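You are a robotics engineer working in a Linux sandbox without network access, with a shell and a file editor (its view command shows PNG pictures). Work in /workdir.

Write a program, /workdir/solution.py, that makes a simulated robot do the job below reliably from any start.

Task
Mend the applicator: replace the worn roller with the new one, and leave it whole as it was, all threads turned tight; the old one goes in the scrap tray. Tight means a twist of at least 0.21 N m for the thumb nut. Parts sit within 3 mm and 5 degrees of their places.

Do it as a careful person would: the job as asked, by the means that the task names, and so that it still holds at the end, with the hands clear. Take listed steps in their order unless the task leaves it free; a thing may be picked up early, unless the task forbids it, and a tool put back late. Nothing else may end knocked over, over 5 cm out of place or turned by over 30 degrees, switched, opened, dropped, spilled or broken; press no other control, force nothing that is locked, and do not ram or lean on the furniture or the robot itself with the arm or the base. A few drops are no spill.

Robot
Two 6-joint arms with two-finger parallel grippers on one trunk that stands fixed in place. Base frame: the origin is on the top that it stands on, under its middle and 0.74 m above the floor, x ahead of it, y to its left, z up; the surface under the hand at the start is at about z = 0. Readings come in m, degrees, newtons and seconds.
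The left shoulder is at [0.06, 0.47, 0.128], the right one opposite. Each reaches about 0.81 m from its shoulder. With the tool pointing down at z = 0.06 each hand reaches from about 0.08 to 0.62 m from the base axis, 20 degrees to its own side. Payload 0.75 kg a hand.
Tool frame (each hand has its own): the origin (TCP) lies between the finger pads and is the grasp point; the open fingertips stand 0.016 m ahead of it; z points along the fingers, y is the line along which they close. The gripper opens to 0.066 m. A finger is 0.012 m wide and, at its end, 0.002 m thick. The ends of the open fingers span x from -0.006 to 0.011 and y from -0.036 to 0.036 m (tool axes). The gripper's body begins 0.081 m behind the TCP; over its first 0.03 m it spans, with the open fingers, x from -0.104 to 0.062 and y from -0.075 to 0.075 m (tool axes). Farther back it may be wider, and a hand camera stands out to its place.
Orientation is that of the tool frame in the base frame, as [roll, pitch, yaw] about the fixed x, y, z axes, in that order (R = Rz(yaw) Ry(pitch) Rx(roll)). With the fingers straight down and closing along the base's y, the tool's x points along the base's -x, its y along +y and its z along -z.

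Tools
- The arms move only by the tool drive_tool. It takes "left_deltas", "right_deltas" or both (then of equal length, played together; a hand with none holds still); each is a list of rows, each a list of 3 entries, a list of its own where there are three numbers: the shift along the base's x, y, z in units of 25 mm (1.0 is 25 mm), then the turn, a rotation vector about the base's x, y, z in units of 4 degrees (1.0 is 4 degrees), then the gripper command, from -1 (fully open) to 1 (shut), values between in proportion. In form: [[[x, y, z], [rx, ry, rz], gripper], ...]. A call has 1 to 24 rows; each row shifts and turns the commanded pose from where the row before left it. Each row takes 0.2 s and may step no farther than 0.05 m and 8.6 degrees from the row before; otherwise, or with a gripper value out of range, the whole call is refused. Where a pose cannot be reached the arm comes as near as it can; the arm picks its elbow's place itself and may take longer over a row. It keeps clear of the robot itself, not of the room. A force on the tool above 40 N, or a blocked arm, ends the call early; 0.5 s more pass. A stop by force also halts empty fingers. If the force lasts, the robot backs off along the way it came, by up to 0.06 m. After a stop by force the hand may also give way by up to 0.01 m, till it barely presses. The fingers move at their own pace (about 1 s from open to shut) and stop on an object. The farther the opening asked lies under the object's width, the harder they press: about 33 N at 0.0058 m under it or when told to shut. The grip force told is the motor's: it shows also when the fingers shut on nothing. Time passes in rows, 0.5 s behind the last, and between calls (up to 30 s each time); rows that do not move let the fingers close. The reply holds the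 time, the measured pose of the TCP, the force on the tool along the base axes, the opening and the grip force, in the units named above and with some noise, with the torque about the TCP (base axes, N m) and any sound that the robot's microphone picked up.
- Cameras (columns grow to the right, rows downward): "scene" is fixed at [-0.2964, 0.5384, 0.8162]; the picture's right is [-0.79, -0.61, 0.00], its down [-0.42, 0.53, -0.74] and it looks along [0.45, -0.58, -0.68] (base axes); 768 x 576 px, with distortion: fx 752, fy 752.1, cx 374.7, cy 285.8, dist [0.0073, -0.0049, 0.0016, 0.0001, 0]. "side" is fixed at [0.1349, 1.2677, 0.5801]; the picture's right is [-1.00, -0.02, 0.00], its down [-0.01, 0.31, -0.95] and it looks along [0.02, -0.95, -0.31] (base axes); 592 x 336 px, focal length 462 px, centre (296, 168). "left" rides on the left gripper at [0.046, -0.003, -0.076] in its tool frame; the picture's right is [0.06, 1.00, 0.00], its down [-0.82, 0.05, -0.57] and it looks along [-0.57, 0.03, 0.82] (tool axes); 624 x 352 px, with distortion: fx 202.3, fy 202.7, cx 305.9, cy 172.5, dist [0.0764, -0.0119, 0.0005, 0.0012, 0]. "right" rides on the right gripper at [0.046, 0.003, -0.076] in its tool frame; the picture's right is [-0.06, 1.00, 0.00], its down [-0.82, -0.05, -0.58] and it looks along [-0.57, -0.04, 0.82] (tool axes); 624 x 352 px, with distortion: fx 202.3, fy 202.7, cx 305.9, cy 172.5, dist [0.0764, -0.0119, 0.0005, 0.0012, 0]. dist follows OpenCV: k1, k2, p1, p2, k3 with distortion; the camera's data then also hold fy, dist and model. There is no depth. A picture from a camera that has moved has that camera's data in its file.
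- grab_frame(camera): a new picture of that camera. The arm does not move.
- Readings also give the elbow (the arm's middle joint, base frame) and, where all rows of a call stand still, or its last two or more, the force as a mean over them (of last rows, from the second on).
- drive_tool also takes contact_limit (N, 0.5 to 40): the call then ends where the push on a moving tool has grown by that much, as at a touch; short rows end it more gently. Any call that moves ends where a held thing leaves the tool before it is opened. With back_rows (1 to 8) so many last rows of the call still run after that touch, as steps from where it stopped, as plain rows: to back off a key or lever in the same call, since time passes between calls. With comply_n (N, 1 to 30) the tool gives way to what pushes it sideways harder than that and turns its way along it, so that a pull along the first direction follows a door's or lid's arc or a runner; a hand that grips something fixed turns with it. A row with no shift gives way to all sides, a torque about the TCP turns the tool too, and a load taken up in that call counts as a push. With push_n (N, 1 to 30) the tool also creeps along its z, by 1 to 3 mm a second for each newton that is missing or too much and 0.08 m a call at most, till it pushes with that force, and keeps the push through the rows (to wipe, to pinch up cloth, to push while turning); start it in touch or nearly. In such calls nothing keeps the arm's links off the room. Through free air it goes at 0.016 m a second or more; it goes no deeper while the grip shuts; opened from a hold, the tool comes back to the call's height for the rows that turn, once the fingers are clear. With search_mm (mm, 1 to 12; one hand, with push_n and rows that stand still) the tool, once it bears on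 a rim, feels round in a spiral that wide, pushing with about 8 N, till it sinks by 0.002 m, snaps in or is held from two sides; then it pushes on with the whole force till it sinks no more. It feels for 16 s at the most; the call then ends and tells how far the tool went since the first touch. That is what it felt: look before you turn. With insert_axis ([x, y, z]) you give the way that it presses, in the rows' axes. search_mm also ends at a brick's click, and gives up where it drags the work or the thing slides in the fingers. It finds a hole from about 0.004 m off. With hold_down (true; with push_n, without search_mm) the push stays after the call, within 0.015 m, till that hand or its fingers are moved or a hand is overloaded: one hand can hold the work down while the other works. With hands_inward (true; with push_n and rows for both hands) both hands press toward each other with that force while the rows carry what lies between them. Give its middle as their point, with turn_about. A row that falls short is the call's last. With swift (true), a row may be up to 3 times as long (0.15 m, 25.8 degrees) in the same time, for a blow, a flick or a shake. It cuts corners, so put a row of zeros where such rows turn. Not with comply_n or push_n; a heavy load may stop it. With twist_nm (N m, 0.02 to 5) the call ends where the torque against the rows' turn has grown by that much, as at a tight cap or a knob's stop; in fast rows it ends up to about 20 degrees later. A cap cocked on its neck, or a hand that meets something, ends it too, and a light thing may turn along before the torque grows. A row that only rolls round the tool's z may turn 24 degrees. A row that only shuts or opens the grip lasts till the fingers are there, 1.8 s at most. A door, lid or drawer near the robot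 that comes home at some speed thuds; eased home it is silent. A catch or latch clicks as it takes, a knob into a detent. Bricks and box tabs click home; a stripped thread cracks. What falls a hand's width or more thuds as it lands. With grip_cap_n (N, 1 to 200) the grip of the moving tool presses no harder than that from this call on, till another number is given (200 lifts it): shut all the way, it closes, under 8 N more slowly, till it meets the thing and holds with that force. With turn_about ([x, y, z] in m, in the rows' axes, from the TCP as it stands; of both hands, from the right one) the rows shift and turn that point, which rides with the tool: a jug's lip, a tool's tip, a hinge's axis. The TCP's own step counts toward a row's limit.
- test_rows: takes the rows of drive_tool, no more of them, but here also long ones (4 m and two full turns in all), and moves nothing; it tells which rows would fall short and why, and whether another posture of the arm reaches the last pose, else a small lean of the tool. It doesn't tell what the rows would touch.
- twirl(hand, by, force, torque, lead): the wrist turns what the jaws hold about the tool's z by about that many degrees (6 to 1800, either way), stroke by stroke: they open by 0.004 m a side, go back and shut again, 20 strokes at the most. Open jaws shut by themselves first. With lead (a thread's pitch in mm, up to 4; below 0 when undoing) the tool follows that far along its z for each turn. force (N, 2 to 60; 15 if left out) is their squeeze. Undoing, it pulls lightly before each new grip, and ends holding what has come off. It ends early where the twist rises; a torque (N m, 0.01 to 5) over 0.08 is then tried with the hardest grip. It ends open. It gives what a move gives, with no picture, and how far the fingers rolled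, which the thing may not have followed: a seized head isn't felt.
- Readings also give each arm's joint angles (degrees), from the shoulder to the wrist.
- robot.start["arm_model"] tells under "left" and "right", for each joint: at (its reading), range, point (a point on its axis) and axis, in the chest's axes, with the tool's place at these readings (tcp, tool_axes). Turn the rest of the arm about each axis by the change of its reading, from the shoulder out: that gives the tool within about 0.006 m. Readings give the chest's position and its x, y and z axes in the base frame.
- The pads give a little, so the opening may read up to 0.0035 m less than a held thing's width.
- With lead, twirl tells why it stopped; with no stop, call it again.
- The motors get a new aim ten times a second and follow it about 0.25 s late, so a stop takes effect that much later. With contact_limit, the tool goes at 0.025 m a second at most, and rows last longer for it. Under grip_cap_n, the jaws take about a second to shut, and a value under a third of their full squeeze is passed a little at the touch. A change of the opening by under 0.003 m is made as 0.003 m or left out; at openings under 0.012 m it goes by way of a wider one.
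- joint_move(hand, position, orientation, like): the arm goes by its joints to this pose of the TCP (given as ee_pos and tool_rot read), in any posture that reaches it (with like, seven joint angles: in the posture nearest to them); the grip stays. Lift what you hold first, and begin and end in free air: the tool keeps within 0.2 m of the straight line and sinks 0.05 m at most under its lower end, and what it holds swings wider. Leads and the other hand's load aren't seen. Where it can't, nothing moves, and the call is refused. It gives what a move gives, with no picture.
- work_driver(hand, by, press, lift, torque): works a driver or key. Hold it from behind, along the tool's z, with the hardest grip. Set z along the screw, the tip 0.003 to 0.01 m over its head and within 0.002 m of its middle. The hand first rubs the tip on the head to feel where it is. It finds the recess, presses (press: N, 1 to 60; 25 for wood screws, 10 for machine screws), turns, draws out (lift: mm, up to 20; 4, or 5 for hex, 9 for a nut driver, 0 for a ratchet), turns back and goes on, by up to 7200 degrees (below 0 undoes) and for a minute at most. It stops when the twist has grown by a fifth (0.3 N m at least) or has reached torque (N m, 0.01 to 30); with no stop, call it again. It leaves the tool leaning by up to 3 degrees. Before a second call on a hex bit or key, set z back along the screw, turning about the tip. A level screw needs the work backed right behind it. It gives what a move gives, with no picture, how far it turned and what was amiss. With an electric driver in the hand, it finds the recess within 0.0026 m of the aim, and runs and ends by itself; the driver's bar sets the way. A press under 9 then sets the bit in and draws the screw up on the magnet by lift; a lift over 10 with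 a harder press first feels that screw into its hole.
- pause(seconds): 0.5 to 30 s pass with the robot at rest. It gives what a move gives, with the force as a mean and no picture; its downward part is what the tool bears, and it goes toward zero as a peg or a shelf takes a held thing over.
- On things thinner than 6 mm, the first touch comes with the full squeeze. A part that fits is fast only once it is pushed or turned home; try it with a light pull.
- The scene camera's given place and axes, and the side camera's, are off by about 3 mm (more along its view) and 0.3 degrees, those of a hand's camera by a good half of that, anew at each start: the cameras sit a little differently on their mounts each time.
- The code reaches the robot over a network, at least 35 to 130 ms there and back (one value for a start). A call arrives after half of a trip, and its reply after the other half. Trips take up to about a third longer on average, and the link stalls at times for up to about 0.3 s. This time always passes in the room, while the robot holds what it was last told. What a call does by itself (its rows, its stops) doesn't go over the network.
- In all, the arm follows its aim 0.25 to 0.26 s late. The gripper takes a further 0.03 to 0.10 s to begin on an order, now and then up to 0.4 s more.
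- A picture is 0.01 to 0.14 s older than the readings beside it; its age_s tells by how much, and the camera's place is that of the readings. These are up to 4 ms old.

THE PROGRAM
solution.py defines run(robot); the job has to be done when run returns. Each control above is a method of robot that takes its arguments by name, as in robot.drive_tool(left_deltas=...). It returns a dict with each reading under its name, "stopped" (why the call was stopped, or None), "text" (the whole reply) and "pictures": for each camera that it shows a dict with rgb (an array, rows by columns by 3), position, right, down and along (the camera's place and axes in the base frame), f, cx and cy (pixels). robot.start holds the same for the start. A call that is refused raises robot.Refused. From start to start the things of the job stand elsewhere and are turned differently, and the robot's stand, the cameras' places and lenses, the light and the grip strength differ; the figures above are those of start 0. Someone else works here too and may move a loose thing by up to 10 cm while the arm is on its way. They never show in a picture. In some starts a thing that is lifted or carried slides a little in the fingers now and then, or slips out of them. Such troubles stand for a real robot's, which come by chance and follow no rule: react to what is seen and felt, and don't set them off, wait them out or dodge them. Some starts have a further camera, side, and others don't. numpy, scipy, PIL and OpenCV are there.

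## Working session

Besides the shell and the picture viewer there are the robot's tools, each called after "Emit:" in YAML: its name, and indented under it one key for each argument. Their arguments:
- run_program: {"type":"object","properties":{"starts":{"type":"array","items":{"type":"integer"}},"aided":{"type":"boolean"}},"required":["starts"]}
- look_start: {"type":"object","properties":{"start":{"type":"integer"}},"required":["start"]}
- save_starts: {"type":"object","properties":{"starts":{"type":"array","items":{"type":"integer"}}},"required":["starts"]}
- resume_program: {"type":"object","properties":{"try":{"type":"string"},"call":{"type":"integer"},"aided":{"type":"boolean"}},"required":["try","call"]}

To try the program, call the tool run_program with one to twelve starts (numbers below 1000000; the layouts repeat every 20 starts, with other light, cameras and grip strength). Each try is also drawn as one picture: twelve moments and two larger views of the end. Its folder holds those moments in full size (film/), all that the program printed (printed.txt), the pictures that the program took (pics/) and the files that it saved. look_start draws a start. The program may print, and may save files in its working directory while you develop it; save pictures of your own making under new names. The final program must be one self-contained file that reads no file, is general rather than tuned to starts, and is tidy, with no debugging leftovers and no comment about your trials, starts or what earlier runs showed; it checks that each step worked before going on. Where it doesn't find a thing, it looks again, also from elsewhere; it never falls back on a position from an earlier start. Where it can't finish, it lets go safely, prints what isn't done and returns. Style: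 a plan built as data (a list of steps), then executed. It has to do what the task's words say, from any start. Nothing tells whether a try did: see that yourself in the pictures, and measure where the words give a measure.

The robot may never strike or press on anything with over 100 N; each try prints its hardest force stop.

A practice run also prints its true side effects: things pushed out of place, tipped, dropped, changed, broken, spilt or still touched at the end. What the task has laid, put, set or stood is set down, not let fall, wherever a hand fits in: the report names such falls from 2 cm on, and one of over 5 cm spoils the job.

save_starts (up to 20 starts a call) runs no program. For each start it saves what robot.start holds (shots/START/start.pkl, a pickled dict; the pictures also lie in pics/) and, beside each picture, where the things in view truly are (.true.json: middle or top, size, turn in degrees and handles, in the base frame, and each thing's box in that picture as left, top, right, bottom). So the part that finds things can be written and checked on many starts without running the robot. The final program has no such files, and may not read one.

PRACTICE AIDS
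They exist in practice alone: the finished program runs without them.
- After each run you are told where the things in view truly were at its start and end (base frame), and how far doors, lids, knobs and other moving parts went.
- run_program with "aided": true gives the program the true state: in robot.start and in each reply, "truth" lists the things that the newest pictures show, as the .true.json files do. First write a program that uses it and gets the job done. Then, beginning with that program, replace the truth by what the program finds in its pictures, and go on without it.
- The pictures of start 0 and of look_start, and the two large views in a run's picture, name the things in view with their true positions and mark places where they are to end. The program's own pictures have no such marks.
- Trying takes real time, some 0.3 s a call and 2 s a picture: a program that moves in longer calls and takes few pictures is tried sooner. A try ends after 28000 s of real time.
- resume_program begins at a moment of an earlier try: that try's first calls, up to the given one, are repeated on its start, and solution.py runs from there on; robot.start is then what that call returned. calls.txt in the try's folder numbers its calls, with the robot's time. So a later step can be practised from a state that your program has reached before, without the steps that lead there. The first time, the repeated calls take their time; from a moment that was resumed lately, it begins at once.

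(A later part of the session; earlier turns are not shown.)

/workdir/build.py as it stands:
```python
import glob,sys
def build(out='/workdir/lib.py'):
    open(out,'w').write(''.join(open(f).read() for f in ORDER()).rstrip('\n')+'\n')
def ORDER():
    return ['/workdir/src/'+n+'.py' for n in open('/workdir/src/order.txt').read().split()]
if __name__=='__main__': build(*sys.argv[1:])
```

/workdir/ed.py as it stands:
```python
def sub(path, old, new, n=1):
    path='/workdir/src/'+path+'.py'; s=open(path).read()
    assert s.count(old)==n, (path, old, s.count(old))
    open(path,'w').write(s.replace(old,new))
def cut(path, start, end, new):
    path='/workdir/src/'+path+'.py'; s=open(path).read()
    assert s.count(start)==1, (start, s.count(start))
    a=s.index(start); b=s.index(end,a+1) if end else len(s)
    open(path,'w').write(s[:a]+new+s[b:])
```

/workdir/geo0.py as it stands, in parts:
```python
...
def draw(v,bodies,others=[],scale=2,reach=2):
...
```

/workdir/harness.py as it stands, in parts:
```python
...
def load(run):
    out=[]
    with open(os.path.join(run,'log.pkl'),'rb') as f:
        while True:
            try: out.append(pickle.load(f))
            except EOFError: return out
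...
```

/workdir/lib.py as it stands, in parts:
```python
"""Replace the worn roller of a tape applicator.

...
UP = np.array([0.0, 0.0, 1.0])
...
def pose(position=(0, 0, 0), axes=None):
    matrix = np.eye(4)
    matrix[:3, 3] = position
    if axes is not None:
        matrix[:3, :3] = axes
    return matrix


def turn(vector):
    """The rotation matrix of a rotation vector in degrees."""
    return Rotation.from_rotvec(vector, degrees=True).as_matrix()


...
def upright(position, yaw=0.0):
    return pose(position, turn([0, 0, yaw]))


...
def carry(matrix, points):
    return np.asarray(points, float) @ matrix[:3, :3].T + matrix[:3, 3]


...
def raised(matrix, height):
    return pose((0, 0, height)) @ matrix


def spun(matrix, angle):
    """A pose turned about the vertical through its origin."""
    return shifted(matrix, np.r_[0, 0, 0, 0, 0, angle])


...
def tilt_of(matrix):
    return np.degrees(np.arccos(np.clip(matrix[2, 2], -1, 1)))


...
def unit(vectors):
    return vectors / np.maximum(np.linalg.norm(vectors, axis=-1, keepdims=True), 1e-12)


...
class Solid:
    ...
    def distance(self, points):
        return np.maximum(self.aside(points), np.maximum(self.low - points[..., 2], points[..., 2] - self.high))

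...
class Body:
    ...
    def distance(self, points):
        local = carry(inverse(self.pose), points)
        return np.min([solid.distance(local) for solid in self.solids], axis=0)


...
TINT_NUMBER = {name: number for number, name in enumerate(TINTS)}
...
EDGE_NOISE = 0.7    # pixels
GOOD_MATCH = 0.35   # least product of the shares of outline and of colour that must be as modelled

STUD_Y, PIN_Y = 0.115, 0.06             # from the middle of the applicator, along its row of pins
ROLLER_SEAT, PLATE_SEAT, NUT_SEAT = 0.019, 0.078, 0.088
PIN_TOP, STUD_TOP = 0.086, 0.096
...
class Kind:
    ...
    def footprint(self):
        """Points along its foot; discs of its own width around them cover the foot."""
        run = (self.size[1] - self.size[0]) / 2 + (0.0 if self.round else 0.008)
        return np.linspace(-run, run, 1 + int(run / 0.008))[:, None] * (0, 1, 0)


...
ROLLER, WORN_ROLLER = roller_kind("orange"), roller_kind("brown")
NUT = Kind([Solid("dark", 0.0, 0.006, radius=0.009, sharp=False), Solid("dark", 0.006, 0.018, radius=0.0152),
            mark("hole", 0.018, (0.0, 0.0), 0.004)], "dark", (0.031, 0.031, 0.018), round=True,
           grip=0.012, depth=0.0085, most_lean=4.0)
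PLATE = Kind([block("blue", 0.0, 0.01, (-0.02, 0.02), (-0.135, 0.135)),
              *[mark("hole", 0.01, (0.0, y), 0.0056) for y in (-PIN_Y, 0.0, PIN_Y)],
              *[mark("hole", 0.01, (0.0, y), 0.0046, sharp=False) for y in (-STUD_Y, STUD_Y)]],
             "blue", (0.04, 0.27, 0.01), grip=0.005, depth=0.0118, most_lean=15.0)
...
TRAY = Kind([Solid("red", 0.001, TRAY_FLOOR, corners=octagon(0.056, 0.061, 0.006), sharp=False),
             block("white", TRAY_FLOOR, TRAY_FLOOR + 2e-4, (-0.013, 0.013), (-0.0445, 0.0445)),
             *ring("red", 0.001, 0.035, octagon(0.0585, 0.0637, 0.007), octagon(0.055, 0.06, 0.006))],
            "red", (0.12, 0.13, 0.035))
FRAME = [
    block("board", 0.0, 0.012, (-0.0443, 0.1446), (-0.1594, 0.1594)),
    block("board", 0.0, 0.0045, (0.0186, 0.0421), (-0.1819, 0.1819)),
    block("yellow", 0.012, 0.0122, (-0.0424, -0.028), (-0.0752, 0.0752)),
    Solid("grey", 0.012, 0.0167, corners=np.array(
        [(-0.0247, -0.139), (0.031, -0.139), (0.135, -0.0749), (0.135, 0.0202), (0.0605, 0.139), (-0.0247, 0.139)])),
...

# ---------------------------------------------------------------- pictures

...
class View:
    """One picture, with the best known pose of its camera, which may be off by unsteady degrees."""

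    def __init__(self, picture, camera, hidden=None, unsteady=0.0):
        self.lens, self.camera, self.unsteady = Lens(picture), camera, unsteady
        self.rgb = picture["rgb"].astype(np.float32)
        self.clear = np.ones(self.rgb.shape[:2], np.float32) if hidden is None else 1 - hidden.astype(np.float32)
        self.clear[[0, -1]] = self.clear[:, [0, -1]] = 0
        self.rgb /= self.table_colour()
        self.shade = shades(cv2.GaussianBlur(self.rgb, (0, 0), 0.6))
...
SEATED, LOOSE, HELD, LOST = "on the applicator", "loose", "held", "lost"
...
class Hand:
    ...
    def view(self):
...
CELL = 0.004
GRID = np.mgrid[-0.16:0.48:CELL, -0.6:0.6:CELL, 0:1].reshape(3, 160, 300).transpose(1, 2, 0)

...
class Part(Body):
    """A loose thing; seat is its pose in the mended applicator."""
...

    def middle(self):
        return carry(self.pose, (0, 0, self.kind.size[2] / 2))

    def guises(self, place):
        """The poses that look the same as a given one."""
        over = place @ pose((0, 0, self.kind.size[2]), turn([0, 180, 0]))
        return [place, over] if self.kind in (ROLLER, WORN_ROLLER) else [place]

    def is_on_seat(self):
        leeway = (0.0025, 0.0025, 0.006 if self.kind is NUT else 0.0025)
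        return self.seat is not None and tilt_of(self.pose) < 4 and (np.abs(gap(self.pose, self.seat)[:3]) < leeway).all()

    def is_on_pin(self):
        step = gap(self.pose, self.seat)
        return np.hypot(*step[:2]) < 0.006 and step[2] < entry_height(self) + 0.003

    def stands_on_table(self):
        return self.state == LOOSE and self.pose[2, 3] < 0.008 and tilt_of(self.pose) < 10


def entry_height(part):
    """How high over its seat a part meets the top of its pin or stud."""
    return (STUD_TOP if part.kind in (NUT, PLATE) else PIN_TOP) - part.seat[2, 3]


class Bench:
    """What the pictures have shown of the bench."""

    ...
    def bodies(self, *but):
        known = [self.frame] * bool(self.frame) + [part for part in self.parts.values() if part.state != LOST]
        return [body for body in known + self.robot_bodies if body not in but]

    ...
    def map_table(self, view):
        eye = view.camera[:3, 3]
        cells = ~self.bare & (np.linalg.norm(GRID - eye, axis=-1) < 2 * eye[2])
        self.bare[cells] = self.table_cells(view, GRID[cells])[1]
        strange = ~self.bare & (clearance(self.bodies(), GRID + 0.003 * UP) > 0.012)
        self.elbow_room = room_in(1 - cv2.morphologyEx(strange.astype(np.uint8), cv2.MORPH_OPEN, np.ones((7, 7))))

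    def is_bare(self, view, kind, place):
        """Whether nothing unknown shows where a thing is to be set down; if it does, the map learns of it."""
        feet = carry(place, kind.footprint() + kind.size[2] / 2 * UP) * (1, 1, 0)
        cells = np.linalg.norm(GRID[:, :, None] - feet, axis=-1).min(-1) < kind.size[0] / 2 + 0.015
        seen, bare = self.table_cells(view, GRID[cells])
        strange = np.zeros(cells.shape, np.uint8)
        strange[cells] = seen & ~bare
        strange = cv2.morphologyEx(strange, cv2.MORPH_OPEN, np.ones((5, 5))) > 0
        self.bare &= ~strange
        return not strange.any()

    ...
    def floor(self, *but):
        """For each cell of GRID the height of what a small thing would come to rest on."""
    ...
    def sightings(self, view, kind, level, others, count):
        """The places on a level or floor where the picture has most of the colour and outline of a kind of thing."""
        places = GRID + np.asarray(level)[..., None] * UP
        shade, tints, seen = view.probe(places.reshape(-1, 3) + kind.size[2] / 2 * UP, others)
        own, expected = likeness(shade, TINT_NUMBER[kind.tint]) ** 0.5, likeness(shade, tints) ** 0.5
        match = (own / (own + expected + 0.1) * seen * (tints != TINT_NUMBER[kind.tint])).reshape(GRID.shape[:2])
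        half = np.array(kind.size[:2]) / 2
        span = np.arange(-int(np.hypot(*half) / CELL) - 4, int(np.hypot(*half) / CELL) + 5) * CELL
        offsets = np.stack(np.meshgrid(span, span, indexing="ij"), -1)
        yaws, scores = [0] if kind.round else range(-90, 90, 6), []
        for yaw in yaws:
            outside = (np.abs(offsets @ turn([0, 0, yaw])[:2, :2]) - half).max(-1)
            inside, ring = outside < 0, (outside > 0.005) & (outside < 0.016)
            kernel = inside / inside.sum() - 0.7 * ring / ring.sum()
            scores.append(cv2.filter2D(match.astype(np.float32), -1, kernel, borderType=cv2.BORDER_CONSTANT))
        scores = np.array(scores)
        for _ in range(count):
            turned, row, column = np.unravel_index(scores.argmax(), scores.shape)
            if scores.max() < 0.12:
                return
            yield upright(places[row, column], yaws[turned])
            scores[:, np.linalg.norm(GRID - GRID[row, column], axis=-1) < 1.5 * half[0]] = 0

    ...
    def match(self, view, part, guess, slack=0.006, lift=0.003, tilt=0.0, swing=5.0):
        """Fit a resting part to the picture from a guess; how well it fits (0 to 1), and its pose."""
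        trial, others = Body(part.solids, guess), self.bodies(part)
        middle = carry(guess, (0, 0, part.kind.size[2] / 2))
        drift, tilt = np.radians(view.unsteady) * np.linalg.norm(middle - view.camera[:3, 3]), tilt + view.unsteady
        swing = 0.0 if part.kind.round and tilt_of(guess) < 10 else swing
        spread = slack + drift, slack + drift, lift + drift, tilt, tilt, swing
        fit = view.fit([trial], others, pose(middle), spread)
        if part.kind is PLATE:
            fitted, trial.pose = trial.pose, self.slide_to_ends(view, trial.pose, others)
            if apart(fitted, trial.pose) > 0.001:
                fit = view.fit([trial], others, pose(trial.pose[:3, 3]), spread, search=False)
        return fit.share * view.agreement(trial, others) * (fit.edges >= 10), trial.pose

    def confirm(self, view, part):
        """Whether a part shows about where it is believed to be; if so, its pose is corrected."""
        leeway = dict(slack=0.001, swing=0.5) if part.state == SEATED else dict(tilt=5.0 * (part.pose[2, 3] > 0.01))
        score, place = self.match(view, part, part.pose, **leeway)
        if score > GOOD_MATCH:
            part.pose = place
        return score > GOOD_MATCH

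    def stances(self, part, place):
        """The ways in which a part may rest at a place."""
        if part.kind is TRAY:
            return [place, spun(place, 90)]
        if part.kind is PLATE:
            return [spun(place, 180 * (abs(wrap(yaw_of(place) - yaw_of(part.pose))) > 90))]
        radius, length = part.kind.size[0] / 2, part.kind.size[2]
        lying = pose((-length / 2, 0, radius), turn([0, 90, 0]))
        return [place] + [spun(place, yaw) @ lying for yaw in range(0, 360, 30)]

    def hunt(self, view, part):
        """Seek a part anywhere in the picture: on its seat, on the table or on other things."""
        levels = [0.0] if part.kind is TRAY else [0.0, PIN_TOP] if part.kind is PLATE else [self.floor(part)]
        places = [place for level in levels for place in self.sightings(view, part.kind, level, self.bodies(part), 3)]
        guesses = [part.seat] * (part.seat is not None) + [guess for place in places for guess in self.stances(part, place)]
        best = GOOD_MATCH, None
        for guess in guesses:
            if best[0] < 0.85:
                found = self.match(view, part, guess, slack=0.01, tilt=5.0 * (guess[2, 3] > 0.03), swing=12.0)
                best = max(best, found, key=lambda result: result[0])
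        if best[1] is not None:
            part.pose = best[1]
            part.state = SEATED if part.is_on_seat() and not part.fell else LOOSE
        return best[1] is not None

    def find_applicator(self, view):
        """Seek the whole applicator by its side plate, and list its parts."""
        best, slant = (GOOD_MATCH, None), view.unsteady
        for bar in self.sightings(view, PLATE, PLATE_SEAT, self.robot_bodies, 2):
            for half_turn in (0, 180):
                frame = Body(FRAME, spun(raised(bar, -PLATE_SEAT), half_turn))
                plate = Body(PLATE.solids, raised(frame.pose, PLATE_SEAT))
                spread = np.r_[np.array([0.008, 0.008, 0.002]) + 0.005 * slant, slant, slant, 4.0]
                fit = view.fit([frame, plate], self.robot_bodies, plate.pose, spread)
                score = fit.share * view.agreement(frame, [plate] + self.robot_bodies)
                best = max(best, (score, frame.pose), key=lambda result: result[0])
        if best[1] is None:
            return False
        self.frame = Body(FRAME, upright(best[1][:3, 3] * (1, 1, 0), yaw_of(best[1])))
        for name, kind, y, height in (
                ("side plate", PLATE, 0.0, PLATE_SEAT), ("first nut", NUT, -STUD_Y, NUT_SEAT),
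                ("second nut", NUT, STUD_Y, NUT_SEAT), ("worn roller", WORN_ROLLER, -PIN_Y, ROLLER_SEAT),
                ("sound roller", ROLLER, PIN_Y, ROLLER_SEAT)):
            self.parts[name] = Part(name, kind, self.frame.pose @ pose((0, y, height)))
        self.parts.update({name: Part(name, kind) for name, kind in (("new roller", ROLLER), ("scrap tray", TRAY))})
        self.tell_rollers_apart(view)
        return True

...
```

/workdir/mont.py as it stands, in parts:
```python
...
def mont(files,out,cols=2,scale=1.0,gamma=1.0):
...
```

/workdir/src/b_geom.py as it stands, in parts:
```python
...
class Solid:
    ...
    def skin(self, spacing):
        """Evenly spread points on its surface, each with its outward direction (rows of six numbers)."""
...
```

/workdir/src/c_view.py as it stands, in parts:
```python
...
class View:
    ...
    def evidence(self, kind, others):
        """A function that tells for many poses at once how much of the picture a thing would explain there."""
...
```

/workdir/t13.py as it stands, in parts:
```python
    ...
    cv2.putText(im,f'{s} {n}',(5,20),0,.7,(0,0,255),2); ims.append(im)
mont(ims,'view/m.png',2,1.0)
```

```bash
cd /workdir && python3 - <<'E'
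from ed import *
sub('e_bench','np.mgrid[-0.16:0.48:CELL, -0.6:0.6:CELL, 0:1].reshape(3, 160, 300).transpose(1, 2, 0)','CELL * np.mgrid[-40:120, -180:160, 0:1][..., 0].transpose(1, 2, 0)')
cut('e_bench','    def middle(self):','    def is_on_seat','''    def middle(self):
        return carry(self.pose, self.kind.middle)

    def points(self):
        return carry(self.pose, self.kind.skin[0])

    def guises(self, place):
        """The poses that look the same as a given one."""
        return [place] if self.kind in (NUT, TRAY) else [place, place @ pose(2 * self.kind.middle, turn([0, 180, 0]))]

    def same_way_round(self, place):
        """Of the poses that look like a given one, the most upright; the plate keeps its ends as they were."""
        if self.kind is PLATE and place[:3, 1] @ self.pose[:3, 1] < 0:
            place = place @ upright((0, 0, 0), 180)
        return max(self.guises(place), key=lambda guise: guise[2, 2])

    def settings(self, spot):
        """The ways to set it down at an upright pose: where it is let go, and where it then rests."""
        half, length = self.kind.size[0] / 2, self.kind.size[2]
        spot = self.same_way_round(spot)
        if self.kind.round:
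            lying = pose((-length / 2, 0, half), turn([0, 90, 0]))
            return [(rest, rest) for rest in [spot] + [spun(spot, yaw) @ lying for yaw in range(0, 360, 30)]]
        tipped = pose((-half, 0, 0), turn([0, -55, 0])) @ pose((half, 0, 0))
        return [(rest @ tip, rest) for tip in (np.eye(4), tipped) for rest in (spot, spun(spot, 180))]

''')
sub('e_bench','self.pose[2, 3] < 0.008 and tilt_of(self.pose) < 10','self.pose[2, 3] < 0.008 and tilt_of(self.pose) < 4')
sub('e_bench','kind.footprint() + kind.size[2] / 2 * UP)','kind.footprint() + kind.middle)')
sub('e_bench','places.reshape(-1, 3) + kind.size[2] / 2 * UP, others)','places.reshape(-1, 3) + kind.middle, others)')
sub('e_bench','''        scores = np.array(scores)
''','''        scores = np.array(scores)
        if self.frame:
            scores *= cv2.dilate(self.bare.astype(np.uint8), np.ones((21, 21))) | (self.frame.distance(GRID) < 0.02)
''')
sub('e_bench','scores.max() < 0.12','scores.max() < 0.08')
sub('e_bench','middle = carry(guess, (0, 0, part.kind.size[2] / 2))','middle = carry(guess, part.kind.middle)')
cut('e_bench','    def confirm(self, view, part):','    def find_applicator','''    def confirm(self, view, part):
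        """Whether a part shows about where it is believed to be; if so, its pose is corrected."""
        leeway = dict(slack=0.001, swing=0.5) if part.state == SEATED else dict(tilt=5.0 * (not part.stands_on_table()))
        score, place = self.match(view, part, part.pose, **leeway)
        if score > GOOD_MATCH:
            part.pose = place
        return score > GOOD_MATCH

    def restfulness(self, part, poses):
        """From 0 to 1, how nearly a part would touch something in each pose without sinking into what is fixed."""
        points, _, tints = part.kind.skin
        points = points[tints != TINT_NUMBER["hole"]][::7] @ poses[:, :3, :3].transpose(0, 2, 1) + poses[:, None, :3, 3]
        gaps = {body: body.distance(points).min(1) for body in self.bodies(part)}
        fixed = [gap for body, gap in gaps.items() if getattr(body, "state", SEATED) == SEATED] + [points[..., 2].min(1)]
        sunk, afloat = -np.min(fixed, 0) - 0.002, np.min(fixed + list(gaps.values()), 0) - 0.006
        return 1 / (1 + (np.maximum(sunk, 0) / 0.003) ** 2 + (np.maximum(afloat, 0) / 0.006) ** 2)

    def tumbles(self, view, part, place, explained):
        """The poses near a place in which a fallen part explains most of the picture, by several random searches."""
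        kind, dice = part.kind, np.random.default_rng(0)
        sight = unit(carry(place, kind.middle) - view.camera[:3, 3])
        wobble = (70, 70, 0) if kind.round else (12, 50, 8)
        best = np.array([place @ pose(kind.middle)] * 12)
        for searches, draws, least, most in [(12, 60, 0.7, 1.4)] + [(12, 25, 0.1, 0.6)] * 4 + [(5, 40, 0.02, 0.3)] * 8:
            scale = np.exp(dice.uniform(np.log(least), np.log(most), (searches * draws, 1)))
            scale[::draws] = 0
            steps = np.tile(np.eye(4), (len(scale), 1, 1))
            steps[:, :3, :3] = Rotation.from_euler("XYZ", scale * dice.normal(0, wobble, (len(scale), 3)), True).as_matrix()
            steps[:, :3, 3] = scale * dice.normal(0, 0.2 * np.array(kind.size), (len(scale), 3))
            trials = best[:searches].repeat(draws, 0) @ steps
            trials[:, :3, 3] += scale * dice.normal(0, 0.025, scale.shape) * sight
            poses = trials @ pose(-kind.middle)
            scores = (explained(poses) * (0.3 + self.restfulness(part, poses))).reshape(searches, draws)
            best = trials[(np.arange(searches) * draws + scores.argmax(1))[np.argsort(-scores.max(1))]]
        return best[:3] @ pose(-kind.middle)

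    def hunt(self, view, part):
        """Seek a part anywhere in the picture: on its seat, standing or fallen.  How well it shows, or 0 if it doesn't."""
        kind, others, found = part.kind, self.bodies(part), [(GOOD_MATCH, None)]
        levels = [0.0] if kind is TRAY else [0.0, PIN_TOP] if kind is PLATE else [self.floor(part)]
        places = [place for level in levels for place in self.sightings(view, kind, level, others, 3 if kind.round else 2)]

        def consider(guess, handicap=0.0, **leeway):
            score, place = self.match(view, part, guess, **leeway)
            found.append((score * self.restfulness(part, raised(place, 0.0)[None])[0] ** 0.5 - handicap, place))

        def best():
            return max(found, key=lambda result: result[0])

        for guess in [part.seat] * (part.seat is not None) + places + [spun(place, 90) for place in places if kind is TRAY]:
            if best()[0] < CLEAR_MATCH:
                consider(guess, slack=0.01, swing=12.0)
        explained = None
        for place in places * (kind is not TRAY):
            if best()[0] < CLEAR_MATCH:
                explained = explained or view.evidence(kind, others)
                for guess in self.tumbles(view, part, place, explained):
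                    consider(guess, handicap=0.1, slack=0.003, tilt=4.0, swing=4.0)
        score, place = best()
        if place is None:
            return 0.0
        part.pose = part.same_way_round(place)
        part.state = SEATED if part.is_on_seat() and not part.fell else LOOSE
        return score

''')
sub('b2_model','''must be as modelled
''','''must be as modelled
CLEAR_MATCH = 0.75  # from this product on there is no doubt
''')
E
python3 build.py
cat > t14.py <<'E'
"""offline hunts on logged cases: t14.py run:n[:name] ..."""
from lib import *
import pickle, geo0, mont, sys, dev, time, glob
KIND={'first nut':NUT,'second nut':NUT,'side plate':PLATE,'worn roller':WORN_ROLLER,'sound roller':ROLLER,'new roller':ROLLER,'scrap tray':TRAY}
def cases(run):
    out=[]
    with open(f'runs/{run}/cases.pkl','rb') as f:
        while True:
            try: out.append(pickle.load(f))
            except EOFError: return out
def setup(c,L,scene=None):
    pic=list(L[c['pic']][2]['pictures'].values())[0]
    v=View(pic,c['camera'],cv2.imdecode(c['hidden'],0),c['unsteady'])
    b=Bench([(.06,-.47),(.06,.47)])
    for n,p in c['others']:
        if n=='frame': b.frame=Body(FRAME,p)
        elif n in KIND:
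            q=b.parts[n]=Part(n,KIND[n],p); q.state=SEATED if p[2,3]>.012 and abs(p[0,3]-b.frame.pose[0,3])<.005 else LOOSE
    part=b.parts[c['name']]=Part(c['name'],KIND[c['name']],c.get('seat')); part.pose=c['pose']; part.state=LOST
    if scene is not None: b.bare=scene.copy()
    b.map_table(v)
    return v,b,part
def err(c,b,part):
    t=c['truth']; t=t['things'] if isinstance(t,dict) else t
    xs=[x for x in t if 'centre' in x and x['name']==dev.NAMES.get(part.name,part.name)]
    if not xs: return None
    sh=np.r_[b.frame.pose[:2,3]-(0.13 if b.frame.pose[0,3]<.155 else 0.18,-0.15),0]
    m=part.middle()-sh; x=min(xs,key=lambda x:np.linalg.norm(m-x['centre']))
    return np.round((m-x['centre'])*1e3).astype(int),round(tilt_of(part.pose)),x['tilt']
def scene_bare(C,L):
    c=[c for c in C if c['kind']=='hunt'][0]; return setup(c,L)[1].bare
if __name__=='__main__':
    ims=[]
    for a in sys.argv[1:]:
        run,ns=a.split(':'); run=run.replace('_','_start'); C=cases(run); L=dev.log('runs/'+run); bare=scene_bare(C,L)
        for c in C:
            if c['kind']=='hunt' and (str(c['n']) in ns.split(',') or ns=='all' and c['n']>20):
                v,b,part=setup(c,L,bare); t=time.time(); s=b.hunt(v,part)
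                print(run,c['n'],c['name'],'scene' if v.rgb.shape[0]>400 else 'hand',f'{s:.2f} {time.time()-t:.1f}s',*((np.round(part.middle()*1e3),err(c,b,part)) if s else ()),flush=True)
                if len(ims)<12:
                    im=geo0.draw(v,[part] if s else [],b.bodies(part),scale=1); 
                    if im.shape[0]>400: im=im[100:452,100:724].copy()
                    cv2.putText(im,f"{run} {c['n']} {s:.2f}",(5,20),0,.6,(0,255,255),2); ims.append(im)
    mont.mont(ims,'view/m.png',2 if len(ims)<9 else 3)
E
python3 t14.py 014_20:208 014_21:203,205,207,213 014_24:198,200,202 014_28:205,208,217 014_25:213 014_38:206,208,214 014_27:185,191,193,207 014_23:211,213,226 014_30:234,276 014_22:212,253
```

```text
014_start20 208 worn roller hand 0.80 2.1s [  45. -165.   25.] (array([0, 0, 0]), 80, 79)
014_start21 203 side plate hand 0.00 9.7s
014_start21 205 side plate scene 0.72 12.9s [  90. -183.   75.] (array([-15, -17,  30]), 23, 12)
014_start21 207 side plate hand 0.80 4.3s [ 104. -167.   47.] (array([ 0, -1,  2]), 11, 12)
014_start21 213 second nut hand 0.41 2.9s [-78. 141.   8.] (array([-158,  285,   -1]), 0, 0)
014_start24 198 side plate hand 0.56 11.7s [ 138. -139.   44.] (array([-1, 36, 12]), 85, 90)
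014_start24 200 side plate scene 0.67 13.6s [ 137. -173.   30.] (array([-3,  3, -2]), 89, 90)
014_start24 202 side plate hand 0.49 12.8s [ 143. -267.   55.] (array([  3, -92,  23]), 88, 90)
014_start28 205 new roller scene 0.48 5.7s [  41. -191.   31.] (array([ 1, -1, -3]), 29, 154)
014_start28 208 new roller hand 0.82 2.7s [  39. -189.   35.] (array([-1,  0,  1]), 27, 153)
014_start28 217 new roller scene 0.41 5.3s [  38. -188.   36.] (array([0, 3, 2]), 31, 152)
014_start25 213 side plate hand 0.77 1.0s [ 107. -179.    5.] (array([0, 1, 0]), 0, 0)
014_start38 206 second nut hand 0.43 3.7s [143. -22.  31.] (array([-129,  338,   22]), 105, 0)
014_start38 208 second nut hand 0.00 2.9s
014_start38 214 second nut hand 0.50 3.8s [ 146. -430.   33.] (array([-91, -17,  19]), 158, 90)
014_start27 185 first nut hand 0.56 2.9s [ 178. -371.   18.] (array([12,  0,  9]), 133, 0)
014_start27 191 first nut hand 0.00 3.6s
014_start27 193 first nut scene 0.00 4.5s
014_start27 207 first nut hand 0.00 4.3s
014_start23 211 first nut hand 0.00 2.3s
014_start23 213 first nut scene 0.00 4.1s
014_start23 226 first nut hand 0.00 3.6s
014_start30 234 first nut hand 0.00 2.9s
014_start30 276 first nut hand 0.67 3.0s [-96. 206.   8.] (array([-333,  576,   -1]), 0, 0)
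014_start22 212 new roller scene 0.62 5.6s [352. -60.  22.] (array([-5,  6,  1]), 83, 90)
014_start22 253 new roller hand 0.71 4.7s [200.  76.  21.] (array([-1,  1,  0]), 86, 90)
```

```bash
cd /workdir; wc -l src/*; cat src/a_head.py src/b_geom.py src/b2_model.py
```

```text
   16 src/a_head.py
  153 src/b2_model.py
  234 src/b_geom.py
  272 src/c_view.py
  356 src/d_hand.py
  295 src/e_bench.py
  246 src/f_moves.py
  280 src/g_job.py
    1 src/order.txt
 1853 total
"""Replace the worn roller of a tape applicator.

The arms' own readings are off by millimetres and degrees, so every hand
position that matters is measured in the hand camera, by fitting solid models
of the applicator and its parts to the picture.  All lengths are in metres.
"""
from contextlib import suppress
from dataclasses import dataclass, field
from functools import cached_property
from itertools import islice, product

import cv2
import numpy as np
from scipy.optimize import least_squares
from scipy.spatial.transform import Rotation


# ---------------------------------------------------------------- poses

UP = np.array([0.0, 0.0, 1.0])
MM_DEGREES = np.array([1e-3, 1e-3, 1e-3, 1.0, 1.0, 1.0])


def pose(position=(0, 0, 0), axes=None):
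    matrix = np.eye(4)
    matrix[:3, 3] = position
    if axes is not None:
        matrix[:3, :3] = axes
    return matrix


def turn(vector):
    """The rotation matrix of a rotation vector in degrees."""
    return Rotation.from_rotvec(vector, degrees=True).as_matrix()


def turn_vector(axes):
    return Rotation.from_matrix(axes).as_rotvec(degrees=True)


def upright(position, yaw=0.0):
    return pose(position, turn([0, 0, yaw]))


def fingers_down(position, yaw):
    """The tool pointing down; at yaw 0 the fingers close along y and the camera looks toward +x."""
    return pose(position, turn([0, 0, yaw]) @ np.diag([-1.0, 1.0, -1.0]))


def inverse(matrix):
    return pose(-matrix[:3, :3].T @ matrix[:3, 3], matrix[:3, :3].T)


def carry(matrix, points):
    return np.asarray(points, float) @ matrix[:3, :3].T + matrix[:3, 3]


def nudge(step):
    """The pose of a shift (m) and a rotation vector (degrees)."""
    return pose(step[:3], turn(step[3:]))


def shifted(matrix, step):
    """A pose moved by a shift and a turn about its own origin, both in base axes."""
    return pose(matrix[:3, 3] + step[:3], turn(step[3:]) @ matrix[:3, :3])


def gap(goal, matrix):
    """The step for which shifted(matrix, step) is goal."""
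    return np.r_[goal[:3, 3] - matrix[:3, 3], turn_vector(goal[:3, :3] @ matrix[:3, :3].T)]


def raised(matrix, height):
    return pose((0, 0, height)) @ matrix


def spun(matrix, angle):
    """A pose turned about the vertical through its origin."""
    return shifted(matrix, np.r_[0, 0, 0, 0, 0, angle])


def apart(first, second):
    return np.linalg.norm(first[:3, 3] - second[:3, 3])


def yaw_of(matrix):
    return np.degrees(np.arctan2(-matrix[0, 1], matrix[1, 1]))


def tilt_of(matrix):
    return np.degrees(np.arccos(np.clip(matrix[2, 2], -1, 1)))


def wrap(angle, period=360.0):
    return (angle + period / 2) % period - period / 2


def unit(vectors):
    return vectors / np.maximum(np.linalg.norm(vectors, axis=-1, keepdims=True), 1e-12)


# ---------------------------------------------------------------- solid models

@dataclass
class Solid:
    """An upright cylinder (centre, radius) or convex prism (corners, anticlockwise)."""
    tint: str
    low: float
    high: float
    centre: tuple = (0.0, 0.0)
    radius: float = 0.0
    corners: np.ndarray = None
    sharp: bool = True      # whether its outline is exact enough to be measured

    def sides(self):
        run = np.roll(self.corners, -1, axis=0) - self.corners
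        return run, unit(run[:, ::-1] * [1, -1])

    def aside(self, points):
        """How far the points lie outside the solid's ground plan; below zero within it."""
        if self.corners is None:
            return np.linalg.norm(points[..., :2] - self.centre, axis=-1) - self.radius
        outward = self.sides()[1]
        return (points[..., :2] @ outward.T - (self.corners * outward).sum(1)).max(-1)

    def distance(self, points):
        return np.maximum(self.aside(points), np.maximum(self.low - points[..., 2], points[..., 2] - self.high))

    def hit(self, eye, rays):
        """How far each ray goes before it meets the solid (inf if never)."""
        with np.errstate(divide="ignore", invalid="ignore"):
            ends = (np.array([[self.low], [self.high]]) - eye[2]) / rays[:, 2]
            near, far = ends.min(0), ends.max(0)
            if self.corners is None:
                offset = eye[:2] - self.centre
                a, b = (rays[:, :2] ** 2).sum(1), rays[:, :2] @ offset
                root = np.sqrt(b * b - a * (offset @ offset - self.radius ** 2))
                near, far = np.maximum(near, (-b - root) / a), np.minimum(far, (-b + root) / a)
            else:
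                outward = self.sides()[1]
                speed = rays[:, :2] @ outward.T
                reach = ((self.corners - eye[:2]) * outward).sum(1) / speed
                near = np.maximum(near, np.where(speed < 0, reach, -np.inf).max(1))
                far = np.minimum(far, np.where(speed >= 0, reach, np.inf).min(1))
            return np.where((near <= far) & (near > 0), near, np.inf)

    def rim(self, spacing):
        """Points round its ground plan, and the outward direction at each."""
        if self.corners is None:
            count = max(12, int(2 * np.pi * self.radius / spacing))
            angles = np.arange(count) * 2 * np.pi / count
            outward = np.c_[np.cos(angles), np.sin(angles)]
            return self.centre + self.radius * outward, outward
        run, normals = self.sides()
        counts = (np.linalg.norm(run, axis=1) / spacing).astype(int)
        side = np.repeat(np.arange(len(run)), counts)
        share = np.concatenate([(np.arange(n) + 0.5) / max(n, 1) for n in counts])
        return self.corners[side] + share[:, None] * run[side], normals[side]

    def skin(self, spacing):
        """Evenly spread points on its surface, each with its outward direction (rows of six numbers)."""
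        rim, outward = self.rim(spacing)
        face = np.mgrid[-40:41, -40:41].reshape(2, -1).T * spacing
        face = face[self.aside(face) < 0]
        count = round((self.high - self.low) / spacing)
        heights = self.low + (np.arange(count) + 0.5) / max(count, 1) * (self.high - self.low)
        return ([(*point, z, *way, 0) for point, way in zip(rim, outward) for z in heights]
                + [(*point, z, 0, 0, way) for point in face for z, way in ((self.low, -1), (self.high, 1))])

    def outline(self, eye, spacing):
        """Points on the silhouette as seen from eye, and its direction at each."""
        rim, outward = self.rim(spacing)
        if self.corners is None:
            offset = eye[:2] - self.centre
            spread = np.arccos(min(1.0, self.radius / max(np.hypot(*offset), 1e-9)))
            angles = np.arctan2(offset[1], offset[0]) + np.array([-spread, spread])
            posts = self.centre + self.radius * np.c_[np.cos(angles), np.sin(angles)]
            posts = posts if spread > 0 else posts[:0]
        else:
            seen = ((eye[:2] - self.corners) * self.sides()[1]).sum(1) > 0
            posts = self.corners[seen != np.roll(seen, 1)]
        seen = ((eye[:2] - rim) * outward).sum(1) > 0
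        along = np.c_[-outward[:, 1], outward[:, 0], np.zeros(len(rim))]
        points, directions = [], []
        for height, face_seen in ((self.high, eye[2] > self.high), (self.low, eye[2] < self.low)):
            keep = seen != face_seen
            points.append(np.c_[rim[keep], np.full(keep.sum(), height)])
            directions.append(along[keep])
        heights = np.arange(self.low + spacing / 2, self.high, spacing)
        for post in posts:
            points.append(np.c_[np.tile(post, (len(heights), 1)), heights])
            directions.append(np.tile(UP, (len(heights), 1)))
        return np.vstack(points), np.vstack(directions)


def block(tint, low, high, xs, ys, sharp=True):
    corners = [(xs[0], ys[0]), (xs[1], ys[0]), (xs[1], ys[1]), (xs[0], ys[1])]
    return Solid(tint, low, high, corners=np.array(corners), sharp=sharp)


def octagon(x, y, cut):
    """The corners of a rectangle with the given half sides, whose own corners are cut off."""
    half = np.array([(x, y - cut), (x - cut, y), (cut - x, y), (-x, y - cut)])
    return np.vstack([half, -half])


def ring(tint, low, high, outer, inner):
    return [Solid(tint, low, high, corners=np.array([outer[n - 1], outer[n], inner[n], inner[n - 1]]))
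            for n in range(len(outer))]


def mark(tint, height, centre, radius, sharp=True):
    """A round hole or inlay, as a flat disc on the face that bears it."""
    return Solid(tint, height - 1e-5, height + 1e-5, centre, radius, sharp=sharp)


@dataclass(eq=False)
class Body:
    solids: list
    pose: np.ndarray

    def extent(self):
        """How far it reaches from its origin along x, y and z."""
        return np.max([np.r_[np.abs(solid.centre) + solid.radius if solid.corners is None
                             else np.abs(solid.corners).max(0), solid.high] for solid in self.solids], axis=0)

    def distance(self, points):
        local = carry(inverse(self.pose), points)
        return np.min([solid.distance(local) for solid in self.solids], axis=0)


def clearance(bodies, points):
    return np.min([body.distance(points) for body in bodies], axis=0)


def cast(bodies, eye, rays):
    """For each ray the distance to what it meets first, and that thing's tint and body."""
    with np.errstate(divide="ignore"):
        depth = np.where(rays[:, 2] < 0, -eye[2] / rays[:, 2], 9.0)
    tints, owner = np.full(len(rays), TINT_NUMBER["table"]), np.full(len(rays), -1)
    for number, body in enumerate(bodies):
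        local_eye, local_rays = carry(inverse(body.pose), eye), rays @ body.pose[:3, :3]
        x, y, z = body.extent()
        box = block("table", -0.001, z + 0.001, (-x, x), (-y, y))
        near = np.flatnonzero(np.isfinite(box.hit(local_eye, local_rays)) | (box.distance(local_eye) <= 0))
        for solid in body.solids:
            distance = solid.hit(local_eye, local_rays[near])
            first = (distance < depth[near]) | (np.isfinite(distance) & (owner[near] < 0))
            depth[near[first]], tints[near[first]], owner[near[first]] = distance[first], TINT_NUMBER[solid.tint], number
    return depth, tints, owner

# ---------------------------------------------------------------- what the things look like

TINTS = {   # brightness, warmth and greenness relative to the table, and the spread of each
    "table": ((-0.05, 0.0, 0.0), (0.3, 0.022, 0.013)),
    "board": ((-0.85, -0.068, -0.017), (0.25, 0.028, 0.015)),
    "grey": ((-0.25, -0.076, -0.02), (0.35, 0.028, 0.015)),
    "dark": ((-1.25, -0.055, -0.017), (0.45, 0.035, 0.015)),
    "hole": ((-2.0, -0.08, -0.02), (0.7, 0.15, 0.04)),
    "blue": ((-0.55, -0.31, -0.063), (0.5, 0.08, 0.022)),
    "yellow": ((-0.3, 0.21, 0.083), (0.3, 0.06, 0.03)),
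    "orange": ((-0.65, 0.44, -0.05), (0.5, 0.075, 0.025)),
    "white": ((0.2, -0.02, -0.019), (0.3, 0.05, 0.018)),
    "steel": ((-0.6, -0.07, -0.02), (0.7, 0.04, 0.018)),
    "brass": ((-1.0, 0.27, 0.048), (0.5, 0.09, 0.025)),
    "brown": ((-1.3, 0.135, 0.004), (0.5, 0.055, 0.02)),
    "red": ((-0.85, 0.31, -0.17), (0.45, 0.1, 0.05)),
}
TINT_NUMBER = {name: number for number, name in enumerate(TINTS)}
TINT_MEAN, TINT_SPREAD = np.array(list(TINTS.values()), np.float32).transpose(1, 0, 2)
SHADE_WEIGHT = np.array([1.0, 4.0, 4.0], np.float32)
EDGE_NOISE = 0.7    # pixels
GOOD_MATCH = 0.35   # least product of the shares of outline and of colour that must be as modelled
CLEAR_MATCH = 0.75  # from this product on there is no doubt

STUD_Y, PIN_Y = 0.115, 0.06             # from the middle of the applicator, along its row of pins
ROLLER_SEAT, PLATE_SEAT, NUT_SEAT = 0.019, 0.078, 0.088
PIN_TOP, STUD_TOP = 0.086, 0.096
THREAD_PITCH = 0.00125
PLAIN, RIGHTING, SHIFTING = range(3)    # a hold is good for fitting a part, for standing it up, or only for moving it
LEANING_HOLDS = [(20, 0.002), (45, 0.003), (90, 0.0), (70, 0.0), (90, 0.006), (90, 0.011), (135, 0.003)]
# degrees, and how much farther back the fingers stay


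@dataclass
class Hold:
    """A way to take a part."""
    pose: np.ndarray        # of the part, in the tool frame
    opening: float          # of the fingers round it
    use: int = PLAIN
    cost: float = 0.0


@dataclass(eq=False)
class Kind:
    """A sort of thing: its solids, with the origin under its middle, and how it is held."""
    solids: list
    tint: str               # the colour by which it is sought
    size: tuple
    round: bool = False
    grip: float = 0.0       # how high over its foot the pads squeeze it
    depth: float = 0.0      # how far ahead of the tool point that is
    most_lean: float = 0.0  # how far the tool may lean from its axis when it is fitted

    @property
    def middle(self):
        return self.size[2] / 2 * UP

    @cached_property
    def skin(self):
        """Evenly spread points on its surface, with their outward directions and tints."""
        rows = np.array([(*row, TINT_NUMBER[solid.tint]) for solid in self.solids for row in solid.skin(self.size[0] / 9)])
        rows = rows[Body(self.solids, pose()).distance(rows[:, :3] + 5e-6 * rows[:, 3:6]) > 0]
        return rows[:, :3], rows[:, 3:6], rows[:, 6].astype(int)

    def footprint(self):
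        """Points along its foot; discs of its own width around them cover the foot."""
        run = (self.size[1] - self.size[0]) / 2 + (0.0 if self.round else 0.008)
        return np.linspace(-run, run, 1 + int(run / 0.008))[:, None] * (0, 1, 0)

    def width(self, held):
        """How wide it is between the fingers when it has this pose in the tool frame."""
        return self.size[np.abs(held[1, :3]).argmax()]

    def opening(self, held, margin=0.022):
        return min(FULL_OPENING, self.width(held) + margin)

    @cached_property
    def holds(self):
        """All the ways to take it, the plainest first."""
        def way(use, cost, point=(0, 0, self.grip), yaw=90, lean=0, back=0.0, sideways=0):
            tool = pose(point, turn([0, sideways, 0])) @ fingers_down((0, 0, 0), yaw) @ pose(axes=turn([0, lean, 0]))
            return inverse(tool @ pose((0, 0, -self.depth - back))), use, cost

        if self.round:
            ways = [way(PLAIN, 0.0), way(SHIFTING, 0.01, self.middle, sideways=90)]
            ways += [way(RIGHTING if lean < 50 else SHIFTING, lean * 5e-5 + back / 2, lean=sign * lean, back=back)
                     for lean, back in LEANING_HOLDS for sign in (1, -1)]
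        else:
            ways = []
            for yaw, along in product((90, -90), (0.0, 0.04, -0.04, 0.08, -0.08, 0.11, -0.11)):
                ways += [way(RIGHTING if along or lean else PLAIN, abs(along) / 10 + abs(lean) * 1e-4,
                             (0, along, self.grip), yaw, lean, abs(lean) * 1e-4) for lean in (0, 20, -20)]
                ways.append(way(RIGHTING, 0.005 + abs(along) / 10, (0.007, along, self.grip), yaw, sideways=90))
        holds = [Hold(held, self.opening(held, margin), use, cost + extra)
                 for held, use, cost in ways for margin, extra in ((0.022, 0.0), (0.01, 0.012))]
        return sorted(holds, key=lambda hold: hold.cost)


def roller_kind(tint):
    solids = [Solid(tint, 0.002, 0.054, radius=0.02095), Solid("white", 0.0, 0.056, radius=0.0106),
              *[mark("hole", height, (0.0, 0.0), 0.0056) for height in (0.0, 0.056)]]
    return Kind(solids, tint, (0.042, 0.042, 0.056), round=True, grip=0.044, most_lean=30.0)


ROLLER, WORN_ROLLER = roller_kind("orange"), roller_kind("brown")
NUT = Kind([Solid("dark", 0.0, 0.006, radius=0.009, sharp=False), Solid("dark", 0.006, 0.018, radius=0.0152),
            mark("hole", 0.018, (0.0, 0.0), 0.004)], "dark", (0.031, 0.031, 0.018), round=True,
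           grip=0.012, depth=0.0085, most_lean=4.0)
PLATE = Kind([block("blue", 0.0, 0.01, (-0.02, 0.02), (-0.135, 0.135)),
              *[mark("hole", 0.01, (0.0, y), 0.0056) for y in (-PIN_Y, 0.0, PIN_Y)],
              *[mark("hole", 0.01, (0.0, y), 0.0046, sharp=False) for y in (-STUD_Y, STUD_Y)]],
             "blue", (0.04, 0.27, 0.01), grip=0.005, depth=0.0118, most_lean=15.0)
TRAY_FLOOR = 0.004
TRAY = Kind([Solid("red", 0.001, TRAY_FLOOR, corners=octagon(0.056, 0.061, 0.006), sharp=False),
             block("white", TRAY_FLOOR, TRAY_FLOOR + 2e-4, (-0.013, 0.013), (-0.0445, 0.0445)),
             *ring("red", 0.001, 0.035, octagon(0.0585, 0.0637, 0.007), octagon(0.055, 0.06, 0.006))],
            "red", (0.12, 0.13, 0.035))
FRAME = [
    block("board", 0.0, 0.012, (-0.0443, 0.1446), (-0.1594, 0.1594)),
    block("board", 0.0, 0.0045, (0.0186, 0.0421), (-0.1819, 0.1819)),
    block("yellow", 0.012, 0.0122, (-0.0424, -0.028), (-0.0752, 0.0752)),
    Solid("grey", 0.012, 0.0167, corners=np.array(
        [(-0.0247, -0.139), (0.031, -0.139), (0.135, -0.0749), (0.135, 0.0202), (0.0605, 0.139), (-0.0247, 0.139)])),
    Solid("blue", 0.0167, 0.0216, (0.0881, -0.028), 0.0438),
    Solid("blue", 0.0216, 0.063, (0.0881, -0.028), 0.0356),
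    Solid("dark", 0.063, 0.0738, (0.0881, -0.028), 0.0107),
    Solid("brass", ROLLER_SEAT, ROLLER_SEAT + 0.056, (0.0, 0.0), 0.0105, sharp=False),
    *[Solid("steel", 0.0167, PLATE_SEAT, (0.0, y), 0.008, sharp=False) for y in (-STUD_Y, STUD_Y)],
    *[Solid("steel", PLATE_SEAT, STUD_TOP, (0.0, y), 0.004, sharp=False) for y in (-STUD_Y, STUD_Y)],
    *[Solid("steel", 0.0167, PIN_TOP, (0.0, y), 0.005, sharp=False) for y in (-PIN_Y, 0.0, PIN_Y)],
]

TRUNK = [Solid("grey", 0.0, 0.04, radius=0.047, sharp=False), Solid("dark", 0.04, 0.075, radius=0.04, sharp=False),
         Solid("dark", 0.075, 0.7, radius=0.022, sharp=False)]
ARM_BASE = [Solid("dark", 0.0, 0.015, radius=0.1, sharp=False), Solid("dark", 0.015, 0.16, radius=0.055, sharp=False),
            block("dark", 0.0, 0.05, (-0.19, -0.05), (-0.06, 0.06), sharp=False)]

# The outline of the finger on the tool's +y side, with y counted from its pad; its second to
# fourth sides are exact, the rest only covers what the finger hides.
FINGER = np.array([(0.022, 0.09, -0.043), (0.0168, 0.024, -0.0305), (0.0084, 0.0, 0.016), (-0.002, 0.0, 0.016),
                   (-0.0288, 0.0075, -0.058), (-0.029, 0.2, -0.06)])
FINGER_REACH = 0.016    # from the tool point to the fingertips
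FULL_OPENING, SHUT = 0.066, 0.0


def gripper_points(opening):
    """Points on the fingers and the gripper's body, in the tool frame."""
    fingers = [(x, side * (opening / 2 + y), FINGER_REACH - rise)
               for rise in (0.0, 0.006, 0.013, 0.021, 0.03, 0.042, 0.056, 0.075) for side in (-1, 1)
               for x in np.linspace(-0.006 - 0.33 * rise, 0.011 + 0.15 * rise, 3) for y in (0.0, 0.003 + 0.42 * rise)]
    body = [(x, y, -0.081) for x in np.linspace(-0.104, 0.062, 9) for y in np.linspace(-0.075, 0.075, 7)]
    return np.array(fingers + body)
```

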